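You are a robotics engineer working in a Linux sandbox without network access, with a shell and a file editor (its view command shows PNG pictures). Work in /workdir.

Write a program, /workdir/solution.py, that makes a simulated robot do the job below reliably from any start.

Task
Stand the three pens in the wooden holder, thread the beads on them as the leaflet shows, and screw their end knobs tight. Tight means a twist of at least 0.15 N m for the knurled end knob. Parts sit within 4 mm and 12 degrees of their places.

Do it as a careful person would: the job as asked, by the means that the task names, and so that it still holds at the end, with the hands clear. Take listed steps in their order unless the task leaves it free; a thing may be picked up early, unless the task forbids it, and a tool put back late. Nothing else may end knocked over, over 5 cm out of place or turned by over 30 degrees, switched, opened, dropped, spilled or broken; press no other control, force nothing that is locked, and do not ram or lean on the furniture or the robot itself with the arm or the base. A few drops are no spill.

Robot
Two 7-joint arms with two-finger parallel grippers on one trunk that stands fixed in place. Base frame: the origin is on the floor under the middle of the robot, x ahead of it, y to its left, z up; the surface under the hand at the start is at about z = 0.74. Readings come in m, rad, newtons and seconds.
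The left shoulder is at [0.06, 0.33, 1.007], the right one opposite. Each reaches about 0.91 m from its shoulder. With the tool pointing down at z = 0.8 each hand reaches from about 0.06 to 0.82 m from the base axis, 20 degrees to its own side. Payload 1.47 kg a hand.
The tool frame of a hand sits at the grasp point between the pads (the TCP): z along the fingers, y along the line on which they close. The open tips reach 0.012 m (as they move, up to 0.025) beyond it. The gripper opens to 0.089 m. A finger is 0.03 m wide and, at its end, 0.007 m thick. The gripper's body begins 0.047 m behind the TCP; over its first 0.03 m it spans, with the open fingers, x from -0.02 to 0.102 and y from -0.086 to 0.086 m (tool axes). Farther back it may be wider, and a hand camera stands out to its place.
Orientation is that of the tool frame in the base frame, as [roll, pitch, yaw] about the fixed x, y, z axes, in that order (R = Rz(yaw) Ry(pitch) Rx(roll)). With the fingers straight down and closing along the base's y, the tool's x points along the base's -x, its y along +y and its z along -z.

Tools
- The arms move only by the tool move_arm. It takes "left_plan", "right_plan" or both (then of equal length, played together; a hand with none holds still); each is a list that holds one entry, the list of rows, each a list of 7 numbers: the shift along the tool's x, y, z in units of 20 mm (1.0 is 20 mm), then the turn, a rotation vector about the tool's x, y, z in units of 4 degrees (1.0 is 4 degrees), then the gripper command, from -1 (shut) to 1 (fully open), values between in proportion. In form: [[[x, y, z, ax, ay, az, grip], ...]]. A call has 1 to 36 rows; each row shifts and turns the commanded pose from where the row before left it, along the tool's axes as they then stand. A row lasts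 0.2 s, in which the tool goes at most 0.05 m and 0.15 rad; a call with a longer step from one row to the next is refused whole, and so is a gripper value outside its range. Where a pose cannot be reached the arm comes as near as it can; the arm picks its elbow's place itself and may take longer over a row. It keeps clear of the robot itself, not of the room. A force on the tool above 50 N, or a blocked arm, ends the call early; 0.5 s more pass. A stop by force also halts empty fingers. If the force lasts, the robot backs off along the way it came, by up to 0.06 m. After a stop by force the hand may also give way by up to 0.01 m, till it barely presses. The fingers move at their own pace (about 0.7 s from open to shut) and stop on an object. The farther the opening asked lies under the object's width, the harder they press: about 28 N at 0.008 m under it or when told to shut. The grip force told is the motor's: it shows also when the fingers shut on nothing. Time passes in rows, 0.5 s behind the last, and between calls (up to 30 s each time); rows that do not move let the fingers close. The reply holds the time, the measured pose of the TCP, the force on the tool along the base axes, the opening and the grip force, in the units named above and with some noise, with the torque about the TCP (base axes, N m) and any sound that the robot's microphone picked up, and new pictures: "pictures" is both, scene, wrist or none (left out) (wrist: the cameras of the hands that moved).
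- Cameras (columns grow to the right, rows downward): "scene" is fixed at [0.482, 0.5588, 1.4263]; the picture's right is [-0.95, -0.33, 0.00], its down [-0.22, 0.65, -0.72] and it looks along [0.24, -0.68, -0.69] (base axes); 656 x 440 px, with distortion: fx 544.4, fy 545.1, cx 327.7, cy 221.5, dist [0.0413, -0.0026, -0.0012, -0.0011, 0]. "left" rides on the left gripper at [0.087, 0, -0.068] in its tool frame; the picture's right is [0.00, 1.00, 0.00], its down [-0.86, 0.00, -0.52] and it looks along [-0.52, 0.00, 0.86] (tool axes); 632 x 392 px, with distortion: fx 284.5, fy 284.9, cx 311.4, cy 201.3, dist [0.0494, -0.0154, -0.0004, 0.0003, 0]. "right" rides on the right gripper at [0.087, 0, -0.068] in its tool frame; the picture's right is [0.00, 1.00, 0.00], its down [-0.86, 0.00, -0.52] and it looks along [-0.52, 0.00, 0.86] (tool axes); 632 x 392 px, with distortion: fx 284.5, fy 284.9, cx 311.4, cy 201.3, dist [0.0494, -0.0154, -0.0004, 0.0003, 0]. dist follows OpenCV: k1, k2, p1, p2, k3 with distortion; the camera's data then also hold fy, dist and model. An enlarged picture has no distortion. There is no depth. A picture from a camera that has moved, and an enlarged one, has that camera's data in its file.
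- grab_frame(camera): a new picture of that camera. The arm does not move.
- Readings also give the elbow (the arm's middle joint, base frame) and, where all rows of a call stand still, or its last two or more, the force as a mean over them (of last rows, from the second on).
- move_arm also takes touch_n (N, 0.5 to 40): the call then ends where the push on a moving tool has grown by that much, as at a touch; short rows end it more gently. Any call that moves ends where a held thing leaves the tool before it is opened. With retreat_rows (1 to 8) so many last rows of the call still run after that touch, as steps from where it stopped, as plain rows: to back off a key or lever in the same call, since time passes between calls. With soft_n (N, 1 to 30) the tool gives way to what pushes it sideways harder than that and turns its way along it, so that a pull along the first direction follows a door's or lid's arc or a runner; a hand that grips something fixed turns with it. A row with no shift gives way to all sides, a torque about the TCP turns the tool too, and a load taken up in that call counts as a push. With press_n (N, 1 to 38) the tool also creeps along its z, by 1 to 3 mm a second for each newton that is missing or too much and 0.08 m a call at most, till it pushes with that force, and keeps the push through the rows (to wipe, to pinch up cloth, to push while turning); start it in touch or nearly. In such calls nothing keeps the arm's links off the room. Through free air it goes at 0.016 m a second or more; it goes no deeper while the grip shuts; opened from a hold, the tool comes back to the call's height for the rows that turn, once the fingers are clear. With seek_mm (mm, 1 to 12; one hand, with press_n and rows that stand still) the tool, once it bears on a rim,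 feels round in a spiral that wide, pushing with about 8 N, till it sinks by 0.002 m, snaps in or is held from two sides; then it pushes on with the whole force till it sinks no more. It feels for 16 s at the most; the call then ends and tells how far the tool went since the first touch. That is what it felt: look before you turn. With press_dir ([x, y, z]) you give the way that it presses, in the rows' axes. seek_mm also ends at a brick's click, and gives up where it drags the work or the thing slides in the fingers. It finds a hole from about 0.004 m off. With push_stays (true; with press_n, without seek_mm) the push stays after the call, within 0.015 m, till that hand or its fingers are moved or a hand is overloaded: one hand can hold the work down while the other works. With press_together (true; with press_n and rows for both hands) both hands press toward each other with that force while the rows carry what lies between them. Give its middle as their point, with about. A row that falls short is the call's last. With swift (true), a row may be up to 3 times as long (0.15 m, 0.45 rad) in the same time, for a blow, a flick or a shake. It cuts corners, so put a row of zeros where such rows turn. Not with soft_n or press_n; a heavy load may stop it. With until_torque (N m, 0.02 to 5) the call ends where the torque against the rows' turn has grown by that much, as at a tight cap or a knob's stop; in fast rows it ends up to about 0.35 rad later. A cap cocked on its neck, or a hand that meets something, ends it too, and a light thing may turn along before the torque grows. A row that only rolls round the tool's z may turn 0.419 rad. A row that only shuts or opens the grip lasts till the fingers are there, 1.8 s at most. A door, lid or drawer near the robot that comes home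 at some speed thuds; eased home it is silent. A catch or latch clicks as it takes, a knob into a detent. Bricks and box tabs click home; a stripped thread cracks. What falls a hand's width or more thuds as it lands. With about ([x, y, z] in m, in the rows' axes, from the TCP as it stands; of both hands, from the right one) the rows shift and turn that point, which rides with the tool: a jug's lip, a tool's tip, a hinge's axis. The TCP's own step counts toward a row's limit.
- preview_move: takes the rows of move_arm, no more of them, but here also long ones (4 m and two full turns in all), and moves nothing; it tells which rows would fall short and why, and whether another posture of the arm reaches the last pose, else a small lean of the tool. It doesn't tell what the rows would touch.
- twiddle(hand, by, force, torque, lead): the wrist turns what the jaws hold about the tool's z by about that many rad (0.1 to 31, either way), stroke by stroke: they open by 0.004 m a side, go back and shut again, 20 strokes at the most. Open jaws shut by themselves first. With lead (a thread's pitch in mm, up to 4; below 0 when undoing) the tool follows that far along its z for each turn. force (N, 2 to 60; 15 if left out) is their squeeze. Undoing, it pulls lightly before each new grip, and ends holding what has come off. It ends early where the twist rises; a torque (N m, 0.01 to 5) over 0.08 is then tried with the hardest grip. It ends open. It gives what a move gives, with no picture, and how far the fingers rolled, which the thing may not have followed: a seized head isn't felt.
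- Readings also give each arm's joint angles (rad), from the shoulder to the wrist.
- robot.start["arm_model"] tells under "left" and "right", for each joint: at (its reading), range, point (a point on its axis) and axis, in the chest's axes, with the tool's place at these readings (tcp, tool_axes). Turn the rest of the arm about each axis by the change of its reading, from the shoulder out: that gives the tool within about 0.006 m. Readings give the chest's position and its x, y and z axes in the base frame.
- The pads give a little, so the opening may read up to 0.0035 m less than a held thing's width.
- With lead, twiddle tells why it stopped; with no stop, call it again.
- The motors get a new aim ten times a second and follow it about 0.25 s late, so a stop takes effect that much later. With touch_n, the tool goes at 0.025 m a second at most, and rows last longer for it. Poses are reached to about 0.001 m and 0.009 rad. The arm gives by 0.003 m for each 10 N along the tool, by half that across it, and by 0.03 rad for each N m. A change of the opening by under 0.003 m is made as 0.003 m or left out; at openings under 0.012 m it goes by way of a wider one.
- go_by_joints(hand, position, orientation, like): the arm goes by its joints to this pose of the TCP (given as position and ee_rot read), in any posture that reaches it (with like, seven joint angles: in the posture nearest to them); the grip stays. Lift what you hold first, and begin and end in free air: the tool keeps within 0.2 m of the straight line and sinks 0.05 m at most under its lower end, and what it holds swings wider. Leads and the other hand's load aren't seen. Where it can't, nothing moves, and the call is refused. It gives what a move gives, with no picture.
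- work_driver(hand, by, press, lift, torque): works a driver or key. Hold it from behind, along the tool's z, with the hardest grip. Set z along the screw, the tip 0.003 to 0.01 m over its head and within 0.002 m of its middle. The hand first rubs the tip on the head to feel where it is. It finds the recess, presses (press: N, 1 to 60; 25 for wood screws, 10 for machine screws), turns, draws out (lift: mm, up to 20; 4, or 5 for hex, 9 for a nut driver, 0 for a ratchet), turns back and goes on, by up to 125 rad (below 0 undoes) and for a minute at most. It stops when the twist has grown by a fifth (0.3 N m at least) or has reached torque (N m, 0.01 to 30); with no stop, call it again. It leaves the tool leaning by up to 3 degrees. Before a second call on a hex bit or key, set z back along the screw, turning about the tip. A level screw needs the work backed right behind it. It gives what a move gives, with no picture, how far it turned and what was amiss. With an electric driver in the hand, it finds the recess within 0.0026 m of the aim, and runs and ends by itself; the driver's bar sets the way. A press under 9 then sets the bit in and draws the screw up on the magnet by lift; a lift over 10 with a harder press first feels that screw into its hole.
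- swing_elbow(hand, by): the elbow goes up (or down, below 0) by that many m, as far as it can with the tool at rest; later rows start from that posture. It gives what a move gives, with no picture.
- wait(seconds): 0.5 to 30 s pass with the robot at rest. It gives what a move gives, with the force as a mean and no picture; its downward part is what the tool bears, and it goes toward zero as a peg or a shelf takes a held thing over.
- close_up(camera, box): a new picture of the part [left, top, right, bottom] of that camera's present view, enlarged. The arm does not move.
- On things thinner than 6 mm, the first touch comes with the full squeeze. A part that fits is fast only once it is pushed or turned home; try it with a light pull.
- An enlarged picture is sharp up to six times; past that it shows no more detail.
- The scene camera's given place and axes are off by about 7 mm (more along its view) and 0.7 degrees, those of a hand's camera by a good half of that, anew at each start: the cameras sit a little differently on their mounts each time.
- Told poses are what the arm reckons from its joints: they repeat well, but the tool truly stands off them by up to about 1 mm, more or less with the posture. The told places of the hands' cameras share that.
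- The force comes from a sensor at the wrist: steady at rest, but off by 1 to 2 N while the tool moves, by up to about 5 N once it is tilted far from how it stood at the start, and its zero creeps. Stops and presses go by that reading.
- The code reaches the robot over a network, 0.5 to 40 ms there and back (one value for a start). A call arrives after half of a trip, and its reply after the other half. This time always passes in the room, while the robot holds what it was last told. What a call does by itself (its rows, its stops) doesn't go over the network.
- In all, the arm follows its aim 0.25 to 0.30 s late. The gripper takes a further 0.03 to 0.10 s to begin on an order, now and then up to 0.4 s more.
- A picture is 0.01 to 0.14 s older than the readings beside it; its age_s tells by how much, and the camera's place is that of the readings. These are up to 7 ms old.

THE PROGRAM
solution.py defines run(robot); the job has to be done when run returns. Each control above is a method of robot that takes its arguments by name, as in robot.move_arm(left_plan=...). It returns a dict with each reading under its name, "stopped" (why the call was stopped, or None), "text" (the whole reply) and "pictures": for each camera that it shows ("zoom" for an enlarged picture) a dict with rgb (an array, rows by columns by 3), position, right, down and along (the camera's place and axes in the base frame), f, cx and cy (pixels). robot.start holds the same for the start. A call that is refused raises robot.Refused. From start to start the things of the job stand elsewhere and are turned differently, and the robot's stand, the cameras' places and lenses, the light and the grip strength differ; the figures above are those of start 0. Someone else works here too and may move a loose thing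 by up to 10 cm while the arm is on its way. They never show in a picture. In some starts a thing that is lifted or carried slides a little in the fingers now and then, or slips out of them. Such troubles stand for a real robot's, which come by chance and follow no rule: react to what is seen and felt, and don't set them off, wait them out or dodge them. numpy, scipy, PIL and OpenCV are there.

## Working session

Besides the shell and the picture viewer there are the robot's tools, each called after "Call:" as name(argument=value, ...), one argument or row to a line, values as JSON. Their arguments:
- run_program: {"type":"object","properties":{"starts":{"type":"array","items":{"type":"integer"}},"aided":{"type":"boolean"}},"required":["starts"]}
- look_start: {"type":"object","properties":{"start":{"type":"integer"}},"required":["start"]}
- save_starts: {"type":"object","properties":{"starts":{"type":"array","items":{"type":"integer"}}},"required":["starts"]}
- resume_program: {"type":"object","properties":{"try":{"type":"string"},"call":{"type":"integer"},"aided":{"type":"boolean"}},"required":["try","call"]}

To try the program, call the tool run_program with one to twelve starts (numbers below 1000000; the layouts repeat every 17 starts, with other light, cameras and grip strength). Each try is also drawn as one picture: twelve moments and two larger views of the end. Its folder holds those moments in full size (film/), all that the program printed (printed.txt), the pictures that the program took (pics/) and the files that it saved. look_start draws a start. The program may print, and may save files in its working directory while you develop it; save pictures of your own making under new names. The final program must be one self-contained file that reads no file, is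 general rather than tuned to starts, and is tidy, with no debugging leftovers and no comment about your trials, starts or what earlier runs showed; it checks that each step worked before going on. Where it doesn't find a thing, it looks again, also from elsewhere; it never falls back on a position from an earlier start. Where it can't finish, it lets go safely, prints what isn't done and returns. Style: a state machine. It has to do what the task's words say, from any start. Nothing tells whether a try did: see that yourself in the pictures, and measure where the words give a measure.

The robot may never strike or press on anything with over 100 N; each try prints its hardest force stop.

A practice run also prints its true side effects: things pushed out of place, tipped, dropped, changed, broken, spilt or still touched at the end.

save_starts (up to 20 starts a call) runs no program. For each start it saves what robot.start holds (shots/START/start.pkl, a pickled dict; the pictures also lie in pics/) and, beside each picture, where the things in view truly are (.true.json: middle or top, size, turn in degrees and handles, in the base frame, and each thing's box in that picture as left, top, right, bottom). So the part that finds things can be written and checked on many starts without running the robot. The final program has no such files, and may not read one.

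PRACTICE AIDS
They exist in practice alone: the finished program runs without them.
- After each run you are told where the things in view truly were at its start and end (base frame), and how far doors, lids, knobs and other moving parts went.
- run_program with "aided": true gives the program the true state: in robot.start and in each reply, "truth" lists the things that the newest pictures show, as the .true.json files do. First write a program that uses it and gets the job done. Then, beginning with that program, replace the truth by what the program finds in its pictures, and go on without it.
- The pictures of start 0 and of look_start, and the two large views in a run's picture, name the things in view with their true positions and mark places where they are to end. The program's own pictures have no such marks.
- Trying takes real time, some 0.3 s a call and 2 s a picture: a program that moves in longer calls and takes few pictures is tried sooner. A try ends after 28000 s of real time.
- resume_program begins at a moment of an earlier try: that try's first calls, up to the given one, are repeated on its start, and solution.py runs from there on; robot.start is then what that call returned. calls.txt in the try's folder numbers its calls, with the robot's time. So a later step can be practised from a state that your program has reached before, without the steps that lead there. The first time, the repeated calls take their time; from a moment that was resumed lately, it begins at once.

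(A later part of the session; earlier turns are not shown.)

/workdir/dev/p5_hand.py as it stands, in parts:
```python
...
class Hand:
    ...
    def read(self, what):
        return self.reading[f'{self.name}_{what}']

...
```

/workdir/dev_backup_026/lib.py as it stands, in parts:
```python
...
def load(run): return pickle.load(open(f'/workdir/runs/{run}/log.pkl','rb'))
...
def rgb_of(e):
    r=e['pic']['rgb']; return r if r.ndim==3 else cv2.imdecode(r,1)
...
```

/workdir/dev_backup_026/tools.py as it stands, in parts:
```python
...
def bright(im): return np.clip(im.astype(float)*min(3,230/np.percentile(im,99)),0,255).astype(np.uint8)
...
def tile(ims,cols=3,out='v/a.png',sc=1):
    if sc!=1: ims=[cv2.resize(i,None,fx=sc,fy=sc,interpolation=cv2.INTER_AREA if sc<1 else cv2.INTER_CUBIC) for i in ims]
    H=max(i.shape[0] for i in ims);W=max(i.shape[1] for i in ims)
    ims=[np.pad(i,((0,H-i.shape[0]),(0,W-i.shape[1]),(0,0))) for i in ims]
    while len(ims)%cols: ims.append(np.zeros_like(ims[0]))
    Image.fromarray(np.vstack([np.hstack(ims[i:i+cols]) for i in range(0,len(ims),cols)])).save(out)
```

```bash
cd /workdir && cat dev/harness.py dev/lib.py dev/build.py dev/ed.py dev/show.py; ls dev; ls runs | tail -20
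```

```text
# ---- dev recorder
import pickle as _pk, sys as _sys, traceback as _tb
np.set_printoptions(precision=3, suppress=True, linewidth=200)
_out=[]; _print=print
def print(*a):
    t=' '.join(str(x) for x in a); _out.append(t); open('dbg.txt','a').write(t+'\n')
    if t.startswith(('Trouble','Not done','All three','The knob')) or 'Error' in t: _print(t[-600:], '[%s]'%[o for o in _out if o.startswith('==')][-1][3:])
class Rec:
    def __init__(s,robot): s._r=robot; s.start=robot.start; s.Refused=robot.Refused; s.log=[]; s.n=0; s.job=None; s.margin={}; s.snaps={}; s.joints=[]
    def __getattr__(s,name):
        f=getattr(s._r,name)
        def g(**k):
            r=f(**k); s.n+=1
            if s.job:
                fr=_sys._getframe(1); st=[]
                while fr:
                    if isinstance(fr.f_locals.get('self'),Job) and fr.f_code.co_name not in('run','<genexpr>','<listcomp>'): st.append(fr.f_code.co_name)
                    fr=fr.f_back
                tag='/'.join(st[::-1])
                for c,p in (r.get('pictures') or {}).items():
                    h=getattr(s.job,k.get('camera',c),s.job.hand); p=dict(p); p['rgb']=cv2.imencode('.jpg',p['rgb'],[1,97,cv2.IMWRITE_JPEG_SAMPLING_FACTOR,cv2.IMWRITE_JPEG_SAMPLING_FACTOR_444])[1]
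                    P=lambda q: q and (q.p,q.R); part=s.job.part
                    s.log.append(dict(tag=tag,n=s.n,cam=h.name,pic=p,truth=r.get('truth'),fix=P(h.fix),mount=P(h.mount),table=h.table,width=h.width,held=P(h.held),holder=P(s.job.holder),part=part and part.name,pose=part and P(part.pose),hole=part and part.hole))
                for hn in ('left','right'):
                    if hn+'_joint angles' in r:
                        q=np.array(r[hn+'_joint angles']); rg=np.array(s.job.robot_start['arm_model'][hn]['range']); m=np.minimum(q-rg[:,0],rg[:,1]-q)
                        ey=abs(r[hn+'_elbow'][1]); s.joints.append((s.n,tag,name,hn,q,r[hn+'_elbow'],r[hn+'_position'],r['clock']))
                        if ey>s.margin.get(hn+' elbow',(0,))[0]: s.margin[hn+' elbow']=(round(ey,3),s.n,tag)
                        if m.min()<s.margin.get(hn,(9,))[0]: s.margin[hn]=(round(float(m.min()),2),'q%d'%(m.argmin()+1),s.n,tag)
            if r.get('stopped'):
                if 'as was asked' not in r['stopped'] and 'amount asked' not in r['stopped']: print('   [call %d %s stopped: %s]'%(s.n,name,r['stopped']))
            elif 'out of reach' in r['text']: print('   [call %d %s]'%(s.n,[l for l in r['text'].split('\n') if 'out of reach' in l]))
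            for l in r['text'].split('\n'):
                if 'sound' in l.lower() and 'no sound' not in l.lower() and name!='close_up' and name!='grab_frame': print('   [call %d %s]'%(s.n,l[:150]))
            return r
        return g
def _snap(job,state):
    hs=[{k:v for k,v in h.__dict__.items() if k not in('robot','blank','reading')} for h in job.hands]
    def enc(o):
        if isinstance(o,Pose): return ('Pose',o.p,o.R)
        if isinstance(o,View): return None
        if isinstance(o,Turned): return ('Shape',[ROUND,FLOWER,KNOB].index(o))
        if isinstance(o,Hand): return ('Hand',o.name)
        if isinstance(o,Part): return ('Part',o.name)
        if isinstance(o,dict): return {k:enc(v) for k,v in o.items()}
        if isinstance(o,list): return [enc(v) for v in o]
        return o
    return dict(state=state.__name__,hands=enc(hs),parts=[enc(p.__dict__) for p in job.parts],job=enc({k:v for k,v in job.__dict__.items() if k not in('left','right','hands','parts','robot_start') and not callable(v) or isinstance(v,Pose)}))
def _restore(job,sn):
    def dec(o):
        if isinstance(o,tuple) and o and isinstance(o[0],str):
            if o[0]=='Pose': return Pose(o[1],o[2])
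            if o[0]=='Shape': return [ROUND,FLOWER,KNOB][o[1]]
            if o[0]=='Hand': return getattr(job,o[1])
            if o[0]=='Part': return [p for p in job.parts if p.name==o[1]][0]
        if isinstance(o,dict): return {k:dec(v) for k,v in o.items()}
        if isinstance(o,list): return [dec(v) for v in o]
        return o
    for h,d in zip(job.hands,sn['hands']): h.__dict__.update(dec(d))
    by={p.name:p for p in job.parts}; job.parts=[by[d['name']] for d in sn['parts']]
    for p,d in zip(job.parts,sn['parts']): p.__dict__.update(dec(d))
    job.__dict__.update(dec(sn['job'])); return getattr(job,sn['state'])
def run(robot):
    rec=Rec(robot); state=None; now=robot.start
    if RESUME:
        old=_pk.loads(__import__('zlib').decompress(__import__('base64').b64decode(RESUME))); rec.start=old['start']; rec.n=old['n']
        for c in ('left','right'): rec.start['pictures'][c]['rgb']=np.zeros((392,632,3),np.uint8)
    job=Job(rec); job.robot_start=rec.start; rec.job=job
    if RESUME:
        state=_restore(job,old['snap'])
        r=rec.wait(seconds=0.5)
        for h in job.hands: h.reading=r
    def wrapped(name):
        f=getattr(job,name)
        def g():
            if sum(o.startswith('Trouble') for o in _out)>DEV_TROUBLES or max(h.reading['clock'] for h in job.hands)>DEV_CLOCK: _print('dev stop at',name,job.part and job.part.name); return None
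            rec.snaps[rec.n]=_snap(job,f); print('== %d %s %s t=%.0f'%(rec.n,name,job.part.name if job.part else '',max(h.reading['clock'] for h in job.hands))); return f()
        g.__name__=name; return g
    for name in STATES: 
        if hasattr(job,name): setattr(job,name,wrapped(name))
    try: job.run(state and getattr(job,state.__name__))
    except Exception: print(_tb.format_exc()[-900:])
    print('margins',rec.margin,'t',max(h.reading['clock'] for h in job.hands))
    _pk.dump(dict(start=rec.start,log=rec.log,snaps=rec.snaps,joints=rec.joints),open('log.pkl','wb'))
STATES='survey find_holder fetch_holder calibrate find_part pick_pen stand_pen pick_turned thread_bead lay_down start_knob hold_pen run_down tighten_knob recover give_up finish'.split()
def rounded(d): return {str(k):round(v,2) for k,v in sorted(d.items())}
DEV_TROUBLES=7; DEV_CLOCK=1500
def knob_truth(job):
    if not job.robot_start.get('truth') and not RESUME: return ''
    t=job.left.robot._r.grab_frame(camera='left').get('truth') or []; job.left.robot.n+=1; ax=job.on_axis(job.part,0)
    return [(int(x['yaw']),x['centre'][2]) for x in t if norm(np.array(x['centre'][:2])-ax[:2])<0.012 and x['name'][:4]=='knur']
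import os,re
_parts=[f for f in sorted(os.listdir('/workdir/dev')) if re.match(r'p\d_.*\.py$',f)]
for _f in _parts: exec(compile(open('/workdir/dev/'+_f).read(),_f,'exec'))
exec(open('/workdir/dev/tools.py').read())
def load(run): return pickle.load(open(f'/workdir/runs/{run}/log.pkl','rb'))
def table_of(d,cam):
    e=[e for e in d['log'] if e['tag']=='survey' and e['cam']==cam][0]
    return np.median(View(e['pic']).colours(np.array([[x,y,0.74] for x in np.arange(0.40,0.5,0.01) for y in np.arange(-0.45,0.35,0.01)])),0)
def tpose(t): return upright(t['centre'],t['yaw']*DEG)
def rgb_of(e):
    r=e['pic']['rgb']; return r if r.ndim==3 else cv2.imdecode(r,1)
def PP(x): return x and Pose(*x)
def view_of(e): return View(dict(e['pic'],rgb=rgb_of(e)),PP(e['fix']),PP(e['mount']),e['table'],e['width'])

def rounded(d): return {str(k):round(v,2) for k,v in sorted(d.items())}
"""build.py final | dev [run call] [extra.py]"""
import sys,os,re,pickle,zlib,base64
os.chdir('/workdir')
src=''.join(open('dev/'+f).read() for f in sorted(os.listdir('dev')) if re.match(r'p\d_.*\.py$',f))
a=sys.argv[1:]
if a[0]=='final': src=''.join(l for l in src.splitlines(True) if '#DBG' not in l)
if a[0]=='dev':
    extra=[x for x in a if x.endswith('.py')]; a=[x for x in a if x not in extra]
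    src+=open('dev/harness.py').read()
    res=''
    if len(a)>1:
        d=pickle.load(open(f'runs/{a[1]}/log.pkl','rb')); n=int(a[2]); st=dict(d['start']); st.pop('truth',None)
        st['pictures']={c:{k:v for k,v in st['pictures'][c].items() if k!='rgb'} for c in ('left','right')}
        res=base64.b64encode(zlib.compress(pickle.dumps(dict(start=st,n=n,snap=d['snaps'][n])))).decode()
    src+=f'RESUME={res!r}\n'
    for x in extra: src+=open(x).read()
open('solution.py','w').write(src); compile(src,'solution.py','exec'); print(len(src.split('\n')),'lines')
def sub(f,a,b,n=1):
    f='/workdir/dev/'+[x for x in __import__('os').listdir('/workdir/dev') if x.startswith(f)][0]
    s=open(f).read(); assert s.count(a)>=1,(f,a); assert n==0 or s.count(a)==n,(f,a,s.count(a)); open(f,'w').write(s.replace(a,b))
exec(open('/workdir/dev/lib.py').read())
d=load(sys.argv[1]); cols=int(sys.argv[2]); sc=float(sys.argv[3])
if len(sys.argv)==4:
    for i,e in enumerate(d['log']): print(i,e['tag'],e['n'],e['cam'],rgb_of(e).shape,round(e['pic']['f']))
    sys.exit()
ims=[]
for a in sys.argv[4:]:
    for i in (range(int(a.split('-')[0]),int(a.split('-')[1])+1) if '-' in a else [int(a)]):
        e=d['log'][i]; im=bright(rgb_of(e)).copy(); cv2.putText(im,f"{i} #{e['n']} {e['tag'].split('/')[-1]} {e.get('part')}",(3,18),0,0.6,(255,0,0),2); ims.append(im)
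tile(ims,cols,sc=sc)
a1.py
a2.py
base0.py
build.py
e1.py
e2.py
e3.py
e4.py
e5.py
e6.py
e7.py
ed.py
fix.pkl
harness.py
k1.py
k2.py
k3.py
kin.py
lib.py
p1_geom.py
p2_view.py
p3_holder.py
p4_parts.py
p5_hand.py
p6_bench.py
p7_job.py
rec.py
show.py
t1.py
t10.py
t11.py
t12.py
t13.py
t14.py
t2.py
t3.py
t4.py
t5.py
t6.py
t7.py
t8.py
t9.py
tools.py
x1.py
x2.py
017_start4
018_start4
019_start4
020_start0
021_start0
021_start12
021_start4
021_start6
022_start0
022_start4
023_start4
024_start4
025_start4
026_start4
027_start0
027_start11
027_start12
027_start13
027_start4
027_start8
```

```bash
cd /workdir && cat dev/t13.py dev/t14.py dev/t8.py; ls runs/027_start11; cat runs/027_start11/dbg.txt | cut -c1-220 | head -120
```

```text
exec(open('/workdir/dev/lib.py').read())
for run in ['022_start0','022_start4']+['027_start%d'%s for s in (0,4,8,11,12,13)]:
    d=load(run); seated=[l for l in open(f'/workdir/runs/{run}/dbg.txt') if l.startswith('   seated')]; k=0
    for i,e in enumerate(d['log']):
        if e['tag']!='stand_pen': continue
        T={x['name']:x for x in e['truth']}; pen=T.get(e['part'].split()[0]+' bead pen'); H=T['wooden pen holder']
        hole=upright(H['centre'],H['yaw']*DEG); hk=min((hole(HOLES[j]) for j in HOLES),key=lambda p:norm((p-pen['centre'])[:2]))
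        print(run[-7:],i,e['part'],'w %.1f'%(e['width']*1000),'spin',round(wrap(pen['yaw']-H['yaw'],60)),'tilt',pen['tilt'],'off',((pen['centre']-hk)[:2]*1000).round(1),'hold err',round(wrap(bearing(e['holder'][1][:,0])/DEG-H['yaw'],180),1),seated[k].strip()[7:60]); k+=1
print(pen)
exec(open('/workdir/dev/lib.py').read())
ims=[]
for run,i in (('027_start0',26),('027_start0',46),('027_start12',24),('027_start13',30),('027_start11',26),('027_start8',46)):
    e=load(run)['log'][i]; im=bright(rgb_of(e))[:300,200:430].copy(); cv2.putText(im,f'{run[-7:]} {i}',(3,14),0,0.45,(255,0,0),1); ims.append(im)
tile(ims,3,sc=1.8)
exec(open('/workdir/dev/lib.py').read())
import time
for run in sys.argv[1:]:
    d=load(run); n=0
    for i,e in enumerate(d['log']):
        if not(e['tag'].endswith('track_holder') or e['tag'].startswith('find_holder')) or (run=='022_start0' and i>165): continue
        t=[x for x in e['truth'] or [] if 'holder' in x['name']]
        if not t: continue
        T=upright(at_height(t[0]['centre'],HOLDER_TOP),t[0]['yaw']*DEG); v=view_of(e)
        def err(p): return None if p is None else round(norm(p.p-T.p)/MM)
        a=spot_holder(v); o=fit_holder(v,T)
        b=fit_holder(v,T.shifted([0.008,-0.007,0])*upright([0,0,0],12*DEG),15*MM,(0,8,-8,16,-16))
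        c=fit_holder(v,T.shifted([0.04,-0.05,0])*upright([0,0,0],12*DEG),15*MM,(0,8,-8,16,-16))
        c2=fit_holder(v,T*Pose([0.03,0,0])); c3=fit_holder(v,T*Pose([-0.03,0,0]));  c4=fit_holder(v,T*Pose([0,0.03,0])); n+=1
        r=[err(x) for x in (o,a,b,c,c2,c3,c4)]
        if r[0] is None or r[1] is None or any(x is not None and x>5 for x in r): print(run,i,e['tag'][:30],e['part'],r)
    print(run,n)
calls.txt
dbg.txt
film
film.png
log.pkl
pics
printed.txt
solution.py
== 0 survey  t=0
   [call 1 ['left hand out of reach, approached as far as the arm can: row 1']]
   elbow left [0.0459, 0.4589, 1.2749] [0.0229, 0.366, 1.2999] [ 0.  -0.4 -0.2]
   [call 5 ['right hand out of reach, approached as far as the arm can: row 1']]
   elbow right [0.095, -0.3982, 1.295] [0.081, -0.3771, 1.2999] [0. 0. 0.]
   [call 7 ['right hand out of reach, approached as far as the arm can: row 1']]
   elbow right [0.0581, -0.3792, 1.3009] [0.0581, -0.3792, 1.3009] [-0.04  0.04 -0.15]
   unwind right [0.909, -0.284, -0.574, 2.19, -0.161, 1.196, -1.155] [0.068, -0.243, 0.185, 2.196, 0.054, 1.182, -1.34] [0.0388, -0.3219, 1.3039] [-0.1 -0.3 -0.1]
== 10 find_holder  t=19
== 13 fetch_holder  t=24
   spot [0. 0. 0.] 0.0 0.01719614
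   calibration left 5 (array([-3.214, -0.371, 10.021]), array([0.08 , 0.142, 0.323]), array([0.635, 0.086, 0.782]), 0.13)
== 37 calibrate  t=70
   calibration left 4 (array([-2.163, -0.63 ,  9.638]), array([-0.107, -0.104,  0.291]), array([0.415, 0.02 , 0.782]), 0.04)
   calibration right 5 (array([0.007, 3.585, 2.173]), array([-0.445, -0.123,  0.251]), array([0.415, 0.02 , 0.782]), 0.1)
   ink {1: 0.15801936388015747, -1: 0.03946445882320404}
== 56 find_part purple pen t=103
   candidate [0.586 0.354 0.758] [0.541 0.354 0.758] [ 1.     0.023 -0.007] {'barrel': 0.99, 'collar': 0.76, 'cone': 0.91, 'end': 0.73, 'rod': 0.84} 0.76
== 60 pick_pen purple pen t=110
   pen [ 0.933 -0.357  0.87 ] {'barrel': 0.97, 'collar': 0.72, 'cone': 0.69, 'end': 0.61, 'rod': 0.93}
   pen [-0.22  -0.007  1.154] {'barrel': 0.85, 'collar': 0.73, 'cone': 0.5, 'end': 0.56, 'rod': 0.94}
== 67 stand_pen purple pen t=120
   held pen [0.36  0.391 0.697] [-0.072  0.419  0.044] {'barrel': 0.83, 'collar': 0.95, 'cone': 0.67, 'end': 0.56, 'rod': 0.8} 0.0136
   held pen [ 0.675 -0.193  0.016] [-0.106 -0.416  0.126] {'barrel': 0.84, 'collar': 0.95, 'cone': 0.75, 'end': 0.57, 'rod': 0.78} 0.0136
   hole [-0.646  0.5    0.01 ] 0.96 24 [0.021, 0.346, 0.232, 2.433, 1.463, 1.318, -2.751]
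   seated stopped in row 8 (le 2 [-0.004  0.441 22.995] [0.4, -0.1, -0.5]
Trouble: the purple pen does not go into its hole.
== 77 recover purple pen t=134
== 82 stand_pen purple pen t=142
   holder moved 1.6
   held pen [-0.342  0.104 -0.221] [0.043 0.066 0.096] {'barrel': 0.84, 'collar': 0.92, 'cone': 0.63, 'end': 0.56, 'rod': 0.84} 0.0136
   held pen [-0.224 -0.083  0.091] [-0.032  0.225 -0.048] {'barrel': 0.85, 'collar': 0.89, 'cone': 0.52, 'end': 0.62, 'rod': 0.81} 0.0136
   hole [0.011 0.424 0.01 ] 0.96 24 [-0.141, 0.363, 0.401, 2.436, 1.44, 1.257, -2.749]
   seated stopped in row 8 (le 2 [ 0.21  -0.058 22.696] [0.1, 0.0, -0.9]
Trouble: the purple pen does not go into its hole.
== 92 recover purple pen t=153
== 97 stand_pen purple pen t=162
   held pen [-1.384  0.077 -0.09 ] [ 0.035  0.857 -0.111] {'barrel': 0.83, 'collar': 0.93, 'cone': 0.56, 'end': 0.6, 'rod': 0.85} 0.0136
   held pen [-0.052  0.086  0.155] [ 0.055  0.129 -0.3  ] {'barrel': 0.93, 'collar': 0.92, 'cone': 0.39, 'end': 0.73, 'rod': 0.89} 0.0136
   hole [-0.326  0.03   0.007] 0.97 24 [-0.387, 0.396, 0.665, 2.447, 1.391, 1.145, -2.726]
   seated stopped in row 8 (le 0 [-0.454 -0.288 22.914] [0.1, 0.2, -0.7]
Trouble: the purple pen does not go into its hole.
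== 107 recover purple pen t=173
== 112 stand_pen purple pen t=182
   held pen [-0.026 -0.057 -0.14 ] [-0.041 -0.042  0.092] {'barrel': 0.83, 'collar': 0.94, 'cone': 0.34, 'end': 0.58, 'rod': 0.87} 0.0136
   held pen [ 0.076  0.094 -0.061] [ 0.058 -0.082 -0.125] {'barrel': 0.92, 'collar': 0.91, 'cone': 0.4, 'end': 0.71, 'rod': 0.85} 0.0136
   hole [-0.116  0.451  0.009] 0.96 24 [-0.808, 0.644, 1.103, 2.47, 1.21, 0.859, -2.655]
   seated None 0 [0.732 0.462 0.343] [0.2, 0.2, -0.6]
   standing [-0.149 -0.104 -0.031] [-0.004  0.001  1.   ] {'barrel': 0.98, 'collar': 0.91, 'end': 0.51, 'rod': 0.96}
== 130 find_part teal pen t=205
   candidate [0.59  0.244 0.758] [0.543 0.242 0.757] [ 1.     0.029 -0.011] {'barrel': 0.74, 'collar': 0.8, 'cone': 0.54, 'end': 0.94, 'rod': 0.5} 0.22
== 133 pick_pen teal pen t=210
   pen [ 0.693 -0.098  2.38 ] {'barrel': 0.96, 'collar': 0.67, 'cone': 0.52, 'end': 0.69, 'rod': 0.97}
   pen [-0.042  0.069  0.823] {'barrel': 0.86, 'collar': 0.76, 'cone': 0.56, 'end': 0.53, 'rod': 0.92}
== 140 stand_pen teal pen t=220
   held pen [0.543 0.374 0.541] [-0.084  0.554  0.093] {'barrel': 0.96, 'collar': 0.96, 'cone': 0.69, 'end': 0.54, 'rod': 0.89} 0.0136
   held pen [ 0.557 -0.09   0.104] [-0.048 -0.306  0.03 ] {'barrel': 0.85, 'collar': 0.88, 'cone': 0.73, 'end': 0.36, 'rod': 0.89} 0.0136
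   hole [-0.819 -0.215  0.008] 0.98 24 [-2.358, -0.532, 2.494, 2.264, 1.588, 1.681, -2.705]
   seated stopped in row 8 (le 2 [ 0.333  0.002 23.199] [0.4, 1.0, -0.8]
Trouble: the teal pen does not go into its hole.
== 150 recover teal pen t=233
== 155 stand_pen teal pen t=242
   held pen [-0.536  0.054  0.179] [0.037 0.489 0.111] {'barrel': 0.93, 'collar': 0.98, 'cone': 0.7, 'end': 0.54, 'rod': 0.9} 0.0136
   held pen [-1.176  0.036 -0.193] [0.021 0.668 0.118] {'barrel': 0.87, 'collar': 0.9, 'cone': 0.3, 'end': 0.65, 'rod': 0.83} 0.0136
   hole [-0.656  0.091  0.011] 0.96 24 [-2.386, -0.52, 2.529, 2.264, 1.578, 1.658, -2.704]
   seated None 0 [0.067 0.075 0.613] [0.2, 0.8, 0.3]
   standing [-0.124 -0.203 -0.27 ] [-0.006  0.002  1.   ] {'barrel': 0.94, 'collar': 0.87, 'end': 0.39, 'rod': 0.75}
== 172 find_part pink pen t=263
   candidate [0.588 0.3   0.758] [0.542 0.299 0.758] [ 1.     0.018 -0.001] {'barrel': 0.98, 'collar': 0.66, 'cone': 0.81, 'end': 0.98, 'rod': 0.8} 0.38
== 175 pick_pen pink pen t=268
   pen [ 0.714 -0.663  0.296] {'barrel': 0.96, 'collar': 0.8, 'cone': 0.48, 'end': 0.78, 'rod': 0.97}
   pen [-0.096 -0.148  0.746] {'barrel': 0.89, 'collar': 0.72, 'cone': 0.39, 'end': 0.72, 'rod': 0.93}
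== 182 stand_pen pink pen t=277
   held pen [1.411 0.334 0.291] [-0.111 -0.416 -0.005] {'barrel': 0.85, 'collar': 0.92, 'cone': 0.49, 'end': 0.49, 'rod': 0.91} 0.0136
   held pen [ 0.496 -0.344 -0.568] [-0.217 -0.913 -0.097] {'barrel': 0.86, 'collar': 0.8, 'cone': 0.84, 'end': 0.47, 'rod': 0.81} 0.0136
   hole [-0.229  0.645  0.01 ] 0.96 24 [-2.457, -0.654, 2.505, 2.077, 1.585, 1.761, -2.655]
   seated None 4 [0.444 0.151 4.695] [-0.3, 1.1, 2.3]
   holder moved 2.4
   standing [-0.456  0.299 -0.417] [-0.    -0.002  1.   ] {'barrel': 0.93, 'collar': 0.91, 'end': 0.33, 'rod': 0.85}
== 199 find_part white round bead t=300
   [call 201 ['left hand out of reach, approached as far as the arm can: row 1']]
   elbow left [0.075, 0.111, 1.2069] [0.0221, 0.2591, 1.2938] [ 0.49 -0.11 -0.17]
   candidate [ 0.624 -0.104  0.754] [0.41, 0.88] [ 0.625 -0.106  0.753] [0.001 0.001 1.   ]
   candidate [0.778 0.052 0.754] [0.15, 0.23, 0.54, 0.33] [0.78  0.057 0.754] [-0.965  0.017 -0.261]
   candidate [ 0.64  -0.544  0.754] [0.23, 0.32, 0.36, 0.37] [ 0.64  -0.547  0.754] [-0.946  0.306  0.103]
   candidate [ 0.454 -0.6    0.754] [0.1, 0.13, 0.12, 0.13] [ 0.46  -0.597  0.754] [ 0.037  0.998 -0.041]
   candidate [ 0.776 -0.094  0.754] [0.17, 0.31, 0.4, 0.39] [ 0.778 -0.095  0.754] [-0.417  0.879  0.232]
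   candidate [0.812 0.25  0.754] [0.18, 0.26, 0.4, 0.45] [0.811 0.253 0.754] [-0.014  0.992 -0.128]
   candidate [0.814 0.28  0.754] [0.13, 0.28, 0.4, 0.43] [0.814 0.284 0.754] [-0.021  0.999  0.046]
   candidate [ 0.78  -0.052  0.754] [0.14, 0.23, 0.28, 0.33] [ 0.781 -0.049  0.754] [ 0.983 -0.021  0.184]
   candidate [0.806 0.162 0.754] [0.31, 0.29, 0.51, 0.45] [0.808 0.159 0.754] [ 0.943 -0.053  0.33 ]
   candidate [0.804 0.134 0.754] [0.23, 0.3, 0.55, 0.53] [0.807 0.135 0.754] [ 0.929 -0.047  0.367]
   candidate [ 0.36  -0.534  0.754] [0.28, 0.31, 0.43, 0.35] [ 0.359 -0.541  0.754] [-0.024 -0.612  0.791]
   candidate [ 0.624 -0.106  0.754] [0.43, 0.88] [ 0.625 -0.107  0.752] [-0.001 -0.003  1.   ]
   candidate [ 0.562 -0.15   0.754] [0.81, 0.52] [ 0.564 -0.149  0.754] [-0.002 -0.002  1.   ]
      tint [ 0.18  -0.071 -0.132] white 0.94
== 228 pick_turned white round bead t=365
   grasp right -5 [ 0.  0. 18.] [ 0.  0. -1.]
   part [-0.866 -0.942 -0.948] [ 563.067 -149.619  753.383] {'bore': 0.99, 'flat': 0.76, 'mouth': 0.96, 'rim': 0.96}
   part [-0.167 -0.123 -1.053] [ 562.9   -149.741  752.33 ] {'bore': 0.74, 'flat': 0.59, 'mouth': 0.63, 'rim': 0.62}
== 236 thread_bead white round bead t=376
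   rod [ 0.161 -0.332  0.004] {'edge': 0.95, 'rod': 0.97, 'top': 0.65}
   held [ 0.817  0.122 17.346] [ 0.376  0.    17.571] [ 0.002 -0.003 -1.   ] [0.81] 0.0188
   held [ 0.998  0.116 17.193] [ 0.551  0.119 17.624] [-0.001 -0.003 -1.   ] [0.88] 0.0188
   miss [0.358 0.331 2.899]
   home [ 0.22  -0.201 -0.297] [-0.1, 0.5, 0.2]
   threaded [0.679 0.117 1.741] {'bore': 0.59, 'flat': 0.78, 'mouth': 0.89, 'rim': 0.96}
== 248 find_part orange round bead t=390
   candidate [ 0.502 -0.192  0.754] [0.93, 0.56] [ 0.501 -0.193  0.752] [ 0.004 -0.005  1.   ]
      tint [-0.407  0.552  0.84 ] orange 0.99
== 251 pick_turned orange round bead t=393
   grasp right -21 [ 0.  0. 18.] [ 0.  0. -1.]
   part [ 0.459 -0.309  0.593] [ 501.021 -193.232  752.598] {'bore': 1.0, 'flat': 0.83, 'mouth': 0.99, 'rim': 0.95}
   part [-0.028  0.054 -0.281] [ 500.994 -193.178  752.317] {'bore': 0.86, 'flat': 0.77, 'mouth': 0.85, 'rim': 0.85}
== 259 thread_bead orange round bead t=404
   rod [ 0.064 -0.328  0.005] {'edge': 1.0, 'rod': 0.92, 'top': 0.64}
   held [-0.124  0.109 17.514] [-0.467  0.    17.879] [-0.003 -0.003 -1.   ] [0.88] 0.0188
   held [-0.024  0.121 17.394] [-0.442  0.105 17.843] [-0.001 -0.005 -1.   ] [0.89] 0.0188
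   miss [ 0.011 -0.198  2.598]
   home [0.575 0.174 0.103] [0.1, 0.4, 0.3]
```

```bash
cd /workdir && cat dev/tools.py; grep -n "" runs/027_start11/dbg.txt | sed -n '120,400p' | grep -v "   held \|   part \|   miss\|   home\|   tint\|   rod \|  grasp" | cut -c1-200 | tail -110
```

```text
import pickle, glob, sys, json
from PIL import Image
np.set_printoptions(precision=3, suppress=True, linewidth=170)
def bright(im): return np.clip(im.astype(float)*min(3,230/np.percentile(im,99)),0,255).astype(np.uint8)
def draw(view,outline,pose,hidden=None,im=None,col=(0,255,0),text=None):
    im=bright(view.rgb).copy() if im is None else im
    t=Trace(view,outline,pose,hidden)
    for uv,a in zip(t.uv,t.along):
        cv2.line(im,tuple(np.round((uv-1.5*a)*16).astype(int)),tuple(np.round((uv+1.5*a)*16).astype(int)),col,1,cv2.LINE_AA,4)
    if text: cv2.putText(im,text,(3,14),0,0.45,(255,0,0),1)
    return im
def tile(ims,cols=3,out='v/a.png',sc=1):
    if sc!=1: ims=[cv2.resize(i,None,fx=sc,fy=sc,interpolation=cv2.INTER_AREA if sc<1 else cv2.INTER_CUBIC) for i in ims]
    H=max(i.shape[0] for i in ims);W=max(i.shape[1] for i in ims)
    ims=[np.pad(i,((0,H-i.shape[0]),(0,W-i.shape[1]),(0,0))) for i in ims]
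    while len(ims)%cols: ims.append(np.zeros_like(ims[0]))
    Image.fromarray(np.vstack([np.hstack(ims[i:i+cols]) for i in range(0,len(ims),cols)])).save(out)
121:   threaded [ 0.805 -0.767  1.128] {'bore': 0.82, 'flat': 0.85, 'mouth': 0.9, 'rim': 0.94}
122:== 271 find_part green round bead t=418
123:   candidate [ 0.506 -0.1    0.754] [0.96, 0.61] [ 0.505 -0.101  0.752] [ 0.001 -0.001  1.   ]
125:== 274 pick_turned green round bead t=421
129:== 282 thread_bead green round bead t=431
135:   threaded [-0.066 -1.183  0.651] {'bore': 0.78, 'flat': 0.9, 'mouth': 0.89, 'rim': 0.96}
136:== 294 find_part red flower bead t=446
137:   candidate [ 0.508 -0.054  0.754] [0.62, 0.96] [ 0.507 -0.055  0.751] [-0.004  0.001  1.   ]
139:== 297 pick_turned red flower bead t=449
143:== 305 thread_bead red flower bead t=461
149:   threaded [-0.158  1.923  0.01 ] {'bore': 0.82, 'mouth': 0.91, 'rim': 0.92}
150:== 317 find_part white flower bead t=476
151:   candidate [ 0.624 -0.104  0.754] [0.41, 0.88] [ 0.625 -0.107  0.752] [0.001 0.004 1.   ]
153:== 320 pick_turned white flower bead t=479
157:== 328 thread_bead white flower bead t=490
163:   threaded [-1.089  1.285  0.399] {'bore': 0.7, 'mouth': 0.87, 'rim': 0.94}
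164:== 340 find_part yellow flower bead t=504
165:   candidate [ 0.562 -0.196  0.754] [0.58, 0.94] [ 0.56  -0.196  0.751] [-0.003  0.002  1.   ]
167:== 343 pick_turned yellow flower bead t=508
171:== 351 thread_bead yellow flower bead t=519
177:   threaded [ 0.262  1.402 -0.158] {'bore': 0.79, 'mouth': 0.95, 'rim': 0.9}
178:== 363 find_part yellow round bead t=533
179:   candidate [ 0.622 -0.198  0.754] [0.95, 0.59] [ 0.621 -0.199  0.751] [ 0.007 -0.006  1.   ]
181:== 366 pick_turned yellow round bead t=536
185:== 374 thread_bead yellow round bead t=548
191:   threaded [1.779 1.858 1.815] {'bore': 0.64, 'flat': 0.8, 'mouth': 0.89, 'rim': 0.92}
192:== 386 find_part blue round bead t=560
193:   candidate [ 0.504 -0.148  0.754] [0.49, 0.96] [ 0.503 -0.147  0.751] [-0.004  0.     1.   ]
194:   candidate [ 0.568 -0.058  0.754] [0.97, 0.57] [ 0.567 -0.058  0.752] [ 0.001 -0.     1.   ]
196:== 390 pick_turned blue round bead t=563
200:== 398 thread_bead blue round bead t=575
206:   threaded [-1.489  0.868  0.615] {'bore': 0.71, 'flat': 0.81, 'mouth': 0.89, 'rim': 0.93}
207:== 410 find_part pink round bead t=588
208:   candidate [ 0.628 -0.062  0.754] [0.94, 0.6] [ 0.627 -0.061  0.754] [0.    0.003 1.   ]
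210:== 413 pick_turned pink round bead t=591
214:== 421 thread_bead pink round bead t=602
220:   threaded [ 1.632 -1.537  0.762] {'bore': 0.7, 'flat': 0.91, 'mouth': 0.85, 'rim': 0.97}
221:== 433 find_part knob of the pink pen t=615
222:   [call 434 move_arm stopped: stopped in row 7 (right hand): the arm was blocked (forearm on something outside); the commanded pose is now the measured one]
223:Trouble: right arm: stopped in row 7 (right hand): the arm was blocked (forearm on something outside); the commanded pose is now the measured one.
224:== 434 recover knob of the pink pen t=618
225:== 436 find_part knob of the pink pen t=620
226:   [call 437 ['right hand out of reach, approached as far as the arm can: row 1']]
227:   elbow right [0.113, -0.4401, 1.2789] [0.0832, -0.4052, 1.294] [-0.2   0.17 -0.23]
228:   [call 438 move_arm stopped: stopped in row 5 (right hand): the arm was blocked (forearm on something outside); the commanded pose is now the measured one]
229:Trouble: right arm: stopped in row 5 (right hand): the arm was blocked (forearm on something outside); the commanded pose is now the measured one.
230:== 438 recover knob of the pink pen t=623
231:== 440 find_part knob of the pink pen t=625
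232:   [call 441 ['right hand out of reach, approached as far as the arm can: row 1']]
233:   elbow right [0.0591, -0.4229, 1.2902] [0.048, -0.4029, 1.2949] [-0.07  0.11 -0.1 ]
234:   [call 442 move_arm stopped: stopped in row 6 (right hand): the arm was blocked (forearm on something outside); the commanded pose is now the measured one]
235:Trouble: right arm: stopped in row 6 (right hand): the arm was blocked (forearm on something outside); the commanded pose is now the measured one.
236:== 442 recover knob of the pink pen t=629
237:== 444 find_part knob of the pink pen t=631
238:   [call 445 ['right hand out of reach, approached as far as the arm can: row 1']]
239:   elbow right [0.0241, -0.4232, 1.2871] [0.018, -0.402, 1.293] [-0.1  -0.07 -0.2 ]
240:   [call 447 ['right hand out of reach, approached as far as the arm can: row 1']]
241:   elbow right [0.0117, -0.409, 1.29] [0.012, -0.3859, 1.295] [-0.24  0.03  0.05]
242:   unwind right [-2.648, 0.389, 2.62, 2.442, -0.148, 0.887, -0.361] [0.059, -0.337, -0.117, 2.445, 0.058, 0.881, -0.524] [0.013, -0.3391, 1.301] [-0.4 -0.1 -0.4]
243:   candidate [0.511 0.298 0.752] [0.81, 0.3] [0.511 0.298 0.753] [ 0.01  -0.003  1.   ]
244:== 451 pick_turned knob of the pink pen t=641
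248:== 459 start_knob knob of the pink pen t=650
253:   depth 1.52 [ 0.294 -0.283 -1.521]
254:   threaded [1.231 1.461 4.401] {'flat': 0.99, 'rim': 0.87, 'shoulder': 0.52}
255:== 471 hold_pen knob of the pink pen t=668
256:   [call 472 ['left hand out of reach, approached as far as the arm can: row 1']]
257:   elbow left [0.2739, 0.415, 1.1958] [0.148, 0.2928, 1.2891] [-0.101  0.645  0.46 ]
258:   keeper 0.012 [-0.8, 0.0, 1.2] [-0.038, 0.775, 0.328, 1.941, 1.33, 1.279, -2.648] [0.3011, -0.322, 1.182]
259:== 479 run_down knob of the pink pen t=687
260:   threaded [1.508 0.631 4.204] {'flat': 0.8, 'rim': 0.72, 'shoulder': 0.58}
261:   stroke 20.2 0.09 turned 300 8.4 None w 0.0136 0.0136 z 20.0 0.01 [1.3, 2.5, 0.1] 28.1 [(-7, 0.891)]
262:   stroke 19.8 0.09 turned 300 13.6 None w 0.0136 0.0136 z 18.9 0.03 [-0.3, 2.6, 0.2] 27.6 [(53, 0.891)]
263:   stroke 19.4 0.09 turned 300 18.8 None w 0.0136 0.0136 z 18.6 0.01 [0.7, 2.8, 0.2] 27.6 [(113, 0.89)]
264:   stroke 19.0 0.09 turned 300 24.1 None w 0.0136 0.0136 z 18.2 0.01 [0.2, 3.3, 0.2] 27.7 [(174, 0.889)]
265:   stroke 18.6 0.09 turned 300 29.3 None w 0.0136 0.0136 z 17.6 0.02 [0.8, 2.8, 0.1] 28.4 [(-126, 0.889)]
266:   stroke 18.2 0.09 turned 300 34.6 None w 0.0136 0.0136 z 17.1 0.01 [1.1, 3.1, 0.3] 27.8 [(-66, 0.888)]
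267:   stroke 17.8 0.09 turned 191 37.9 ): the torque grew by the amount w 0.0136 0.0136 z 17.3 -0.06 [-1.7, 1.8, 0.3] 28.3 [(108, 0.888)]
268:== 522 tighten_knob knob of the pink pen t=761
269:   stroke 14.5 0.16 turned 274 42.7 ): the torque grew by the amount w 0.0136 0.0136 z 14.1 -0.03 [-0.7, 1.3, 0.4] 27.3 [(-92, 0.888)]
270:   stroke 14.0 0.16 turned 117 44.7 : the torque grew by the amount  w 0.0136 0.0136 z 14.0 -0.02 [-0.6, 1.2, 0.2] 27.7 [(-169, 0.888)]
271:   stroke 13.5 0.16 turned 39 45.4 : the torque grew by the amount  w 0.0136 0.0136 z 13.9 -0.04 [-0.9, 1.7, 0.3] 27.5 [(179, 0.888)]
272:   stroke 17.5 0.16 turned 21 45.8 : the torque grew by the amount  w 0.014 0.014 z 17.7 -0.04 [-0.9, 1.7, 0.3] 28.0 [(179, 0.888)]
273:== 552 find_part knob of the teal pen t=807
274:   candidate [0.512 0.242 0.752] [0.85, 0.32] [0.512 0.242 0.754] [ 0.009 -0.003  1.   ]
275:== 556 pick_turned knob of the teal pen t=812
279:== 564 start_knob knob of the teal pen t=822
280:   holder moved 1.6
285:   depth 0.92 [ 0.406 -0.667 -0.921]
286:   threaded [-0.304 -0.049  4.098] {'flat': 0.99, 'rim': 0.83, 'shoulder': 0.52}
287:== 576 hold_pen knob of the teal pen t=840
288:   [call 578 ['left hand out of reach, approached as far as the arm can: row 1']]
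289:   elbow left [0.019, 0.4689, 1.267] [0.0119, 0.3939, 1.294] [-0.27  0.18 -0.64]
290:   unwind left [-2.58, 0.403, 2.557, 2.442, -0.185, 0.89, -0.33] [0.19, -0.344, -0.237, 2.443, -0.003, 0.88, -0.473] [0.013, 0.352, 1.3] [ 0.  -0.2  0.2]
291:Trouble: the holder is not where it was.
292:margins {'left elbow': (0.469, 577, 'hold_pen/use/park/travel'), 'left': (0.09, 'q7', 1, 'survey'), 'right elbow': (0.44, 436, 'recover/withdraw'), 'right': (0.4, 'q7', 549, 'tighten_knob/withdraw
```

```bash
cd /workdir && python dev/t13.py 2>&1 | cut -c1-220
```

```text
_start0 27 purple pen w 13.5 spin 0 tilt 0 off [-1.2  0.4] hold err -0.1 None 7 [-0.102 -0.57   6.875] [1.4, -7.3, -0.7]
_start0 41 teal pen w 13.5 spin 0 tilt 1 off [0. 2.] hold err 0.5 None 14 [ 0.412 -0.062 13.953] [1.4, -8.6, -0.7]
_start0 51 pink pen w 13.5 spin 0 tilt 0 off [-0.8 -0.4] hold err 0.6 None 11 [ 0.256 -0.421 11.446] [1.5, -7.2, -1.0]
_start4 27 pink pen w 13.7 spin 0 tilt 0 off [-1.2 -0.6] hold err 0.2 None 1 [ 0.521  0.146 -0.095] [-0.1, -1.2, -1.8]
_start4 37 teal pen w 13.7 spin -1 tilt 0 off [-2.  0.] hold err -0.4 None 0 [ 0.066 -0.359  0.187] [0.2, -1.3, -2.4]
_start4 47 purple pen w 13.7 spin 0 tilt 1 off [-0.8  0.6] hold err 0.5 None 0 [-0.059 -0.415 -0.009] [0.7, -1.4, -2.8]
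_start0 27 purple pen w 13.5 spin 0 tilt 0 off [-0.2  0.4] hold err -0.2 None 6 [0.457 0.076 5.517] [1.5, -7.0, -0.9]
_start0 37 teal pen w 13.5 spin 0 tilt 2 off [0. 2.] hold err -0.1 None 14 [ 0.002 -0.319 13.428] [1.4, -8.5, -0.8]
_start0 47 pink pen w 12.9 spin -19 tilt 2 off [0.2 1.6] hold err -0.1 stopped in row 9 (le 13 [ 0.404  0.041 20.544] [1.6, 
_start0 51 pink pen w 12.9 spin -19 tilt 2 off [0.2 1.6] hold err -0.1 stopped in row 9 (le 12 [ 0.128 -0.524 19.571] [1.9, 
_start0 55 pink pen w 12.9 spin -20 tilt 1 off [0.2 1.6] hold err -0.1 stopped in row 9 (le 12 [-1.026 -0.525 19.504] [-0.6,
_start0 59 pink pen w 12.9 spin -21 tilt 1 off [0.2 1.6] hold err -0.2 stopped in row 9 (le 12 [ 0.967 -0.742 19.3  ] [1.6, 
_start0 63 pink pen w 12.0 spin 1 tilt 1 off [0.2 1.6] hold err -0.1 stopped in row 9 (le 9 [ 0.128 -0.645 20.153] [1.8, -
_start0 67 pink pen w 12.0 spin 1 tilt 1 off [0.2 1.6] hold err 0.2 stopped in row 9 (le 8 [ 0.098 -0.044 21.954] [1.3, -
_start0 71 pink pen w 12.0 spin 1 tilt 1 off [0.2 0.6] hold err 0.2 stopped in row 10 (l 8 [-0.029 -0.563 19.242] [1.5, -
_start0 75 pink pen w 12.0 spin 1 tilt 0 off [-0.8  1.6] hold err 0.2 stopped in row 9 (le 8 [ 0.188 -0.079 20.289] [2.1, -
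_start4 27 pink pen w 13.7 spin 1 tilt 0 off [-1.2 -1.6] hold err 0.4 None 0 [-0.052 -0.149 -0.255] [0.0, -1.2, -2.5]
_start4 37 teal pen w 13.7 spin 1 tilt 0 off [0. 0.] hold err 0.5 None 0 [ 0.057 -0.123  0.794] [0.4, -1.1, -2.5]
_start4 47 purple pen w 13.7 spin 1 tilt 0 off [0.2 0.6] hold err 0.4 None 2 [0.594 0.093 0.975] [0.3, -1.4, -2.6]
_start8 27 pink pen w 13.5 spin 1 tilt 0 off [-0.2 -0.6] hold err 0.2 None 1 [-0.088 -0.312  1.887] [0.1, 0.3, -0.3]
_start8 37 teal pen w 13.5 spin 0 tilt 0 off [0. 0.] hold err 0.2 None 1 [ 0.597 -0.344  0.794] [0.2, -0.1, -0.4]
_start8 47 purple pen w 13.5 spin -1 tilt 1 off [-0.6 -1.4] hold err -0.5 None 1 [0.157 0.021 0.933] [0.0, -0.1, 0.8]
start11 27 purple pen w 13.6 spin 0 tilt 1 off [ 0.8 -0.6] hold err 0.0 stopped in row 8 (le 2 [-0.004  0.441 22.995] [0.4, -
start11 31 purple pen w 13.6 spin 0 tilt 1 off [ 0.8 -0.6] hold err 0.4 stopped in row 8 (le 2 [ 0.21  -0.058 22.696] [0.1, 0
start11 35 purple pen w 13.6 spin -1 tilt 0 off [-0.4 -0.6] hold err -0.4 stopped in row 8 (le 0 [-0.454 -0.288 22.914] [0.1, 0
start11 39 purple pen w 13.6 spin -1 tilt 0 off [-0.4 -0.6] hold err -0.3 None 0 [0.732 0.462 0.343] [0.2, 0.2, -0.6]
start11 49 teal pen w 13.6 spin -1 tilt 1 off [ 1. -1.] hold err -0.4 stopped in row 8 (le 2 [ 0.333  0.002 23.199] [0.4, 1
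start11 53 teal pen w 13.6 spin -1 tilt 1 off [ 0. -1.] hold err -0.4 None 0 [0.067 0.075 0.613] [0.2, 0.8, 0.3]
start11 63 pink pen w 13.6 spin -1 tilt 1 off [-0.6 -1.4] hold err -0.6 None 4 [0.444 0.151 4.695] [-0.3, 1.1, 2.3]
start12 25 purple pen w 13.4 spin 8 tilt 2 off [-1.2  0.4] hold err 0.3 stopped in row 9 (le 14 [-0.077 -0.319 19.52 ] [-0.4,
start12 29 purple pen w 13.4 spin 8 tilt 2 off [-1.2  1.4] hold err 0.2 stopped in row 10 (l 13 [ 0.328 -0.272 19.803] [0.0, 
start12 33 purple pen w 13.1 spin 17 tilt 2 off [-0.2  2.4] hold err 0.1 stopped in row 9 (le 14 [-0.394 -0.991 19.77 ] [-0.3,
start12 37 purple pen w 12.8 spin 18 tilt 2 off [0.8 3.4] hold err 0.1 stopped in row 9 (le 14 [-0.193 -0.488 20.983] [0.1, 
start12 41 purple pen w 12.8 spin 18 tilt 2 off [-0.2  3.4] hold err 0.0 stopped in row 9 (le 14 [-0.217 -0.451 20.677] [-0.3,
start12 45 purple pen w 12.8 spin 20 tilt 3 off [0.8 3.4] hold err -0.3 stopped in row 9 (le 13 [-0.175  0.204 20.014] [-0.4,
start12 49 purple pen w 12.2 spin 2 tilt 2 off [1.8 1.4] hold err -0.3 stopped in row 9 (le 13 [ 0.125 -0.593 20.701] [-0.3,
start12 53 purple pen w 12.2 spin 2 tilt 2 off [1.8 1.4] hold err -0.3 stopped in row 9 (le 13 [ 0.126 -0.594 20.632] [-0.5,
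start13 27 purple pen w 13.6 spin 0 tilt 1 off [-0.2 -0.6] hold err 0.4 stopped in row 8 (le 0 [ 0.136 -0.061 22.18 ] [1.9, 3
start13 31 purple pen w 12.9 spin 20 tilt 0 off [-0.4  0.4] hold err -0.3 stopped in row 8 (le 0 [ 0.15  -0.219 21.201] [2.5, 4
start13 35 purple pen w 12.9 spin 21 tilt 1 off [-0.4  0.4] hold err -0.3 stopped in row 8 (le 1 [-0.363  0.34  21.721] [1.4, 2
start13 39 purple pen w 12.9 spin 22 tilt 1 off [-0.4  0.4] hold err -0.2 stopped in row 8 (le 2 [ 0.583  0.148 21.368] [2.3, 3
start13 43 purple pen w 12.2 spin -7 tilt 2 off [-0.4  0.4] hold err -0.1 stopped in row 9 (le 2 [ 0.289 -0.296 20.734] [1.7, 3
start13 47 purple pen w 12.2 spin -5 tilt 2 off [-0.4  1.4] hold err -0.1 stopped in row 9 (le 2 [-0.234  0.204 21.059] [2.4, 3
start13 51 purple pen w 12.2 spin -4 tilt 2 off [-0.4 -0.6] hold err 0.1 stopped in row 9 (le 2 [ 0.484  0.153 20.014] [1.9, 3
start13 55 purple pen w 12.2 spin -2 tilt 2 off [-0.4 -0.6] hold err 0.1 stopped in row 9 (le 2 [ 0.043 -0.162 21.094] [2.1, 3
{'name': 'purple bead pen', 'centre': [0.363, 0.002, 0.872], 'size': [0.012, 0.014, 0.14], 'yaw': -105.0, 'tilt': 2, 'foot_top_z': [0.802, 0.942]}
```

```bash
cd /workdir && python dev/show.py 027_start11 3 1 | sed -n '15,45p'; python - <<'E'
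exec(open('/workdir/dev/lib.py').read())
d=load('027_start11')
ims=[bright(rgb_of(d['log'][i])) for i in (21,22,26,27)]
tile(ims,2,sc=1.3)
E
```

```text
14 calibrate/calibrate_on_holder 45 left (389, 632, 3) 424
15 calibrate/calibrate_on_holder 48 right (389, 632, 3) 788
16 calibrate/calibrate_on_holder 50 right (389, 632, 3) 479
17 calibrate/calibrate_on_holder 52 right (389, 632, 3) 484
18 calibrate/calibrate_on_holder 54 right (389, 632, 3) 451
19 calibrate/calibrate_on_holder 56 right (389, 632, 3) 451
20 find_part/see_pen 59 left (392, 632, 3) 284
21 find_part/see_pen 60 left (389, 632, 3) 616
22 pick_pen/refit_pen 62 left (389, 632, 3) 310
23 pick_pen/refit_pen 65 left (389, 632, 3) 302
24 stand_pen/track_holder 70 left (392, 632, 3) 284
25 stand_pen/measure_pen 72 left (392, 632, 3) 284
26 stand_pen/measure_pen 74 left (392, 632, 3) 284
27 stand_pen 75 left (389, 632, 3) 1018
28 stand_pen/track_holder 85 left (392, 632, 3) 284
29 stand_pen/measure_pen 87 left (392, 632, 3) 284
30 stand_pen/measure_pen 89 left (392, 632, 3) 284
31 stand_pen 90 left (389, 632, 3) 1018
32 stand_pen/track_holder 100 left (392, 632, 3) 284
33 stand_pen/measure_pen 102 left (392, 632, 3) 284
34 stand_pen/measure_pen 104 left (392, 632, 3) 284
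35 stand_pen 105 left (389, 632, 3) 1030
36 stand_pen/track_holder 115 left (392, 632, 3) 284
37 stand_pen/measure_pen 117 left (392, 632, 3) 284
38 stand_pen/measure_pen 119 left (392, 632, 3) 284
39 stand_pen 120 left (389, 632, 3) 1030
40 check_part/track_holder 126 left (392, 632, 3) 284
41 check_part/see_standing 127 left (389, 632, 3) 497
42 find_part/see_pen 132 left (392, 632, 3) 284
43 find_part/see_pen 133 left (389, 632, 3) 577
44 pick_pen/refit_pen 135 left (389, 632, 3) 312
```

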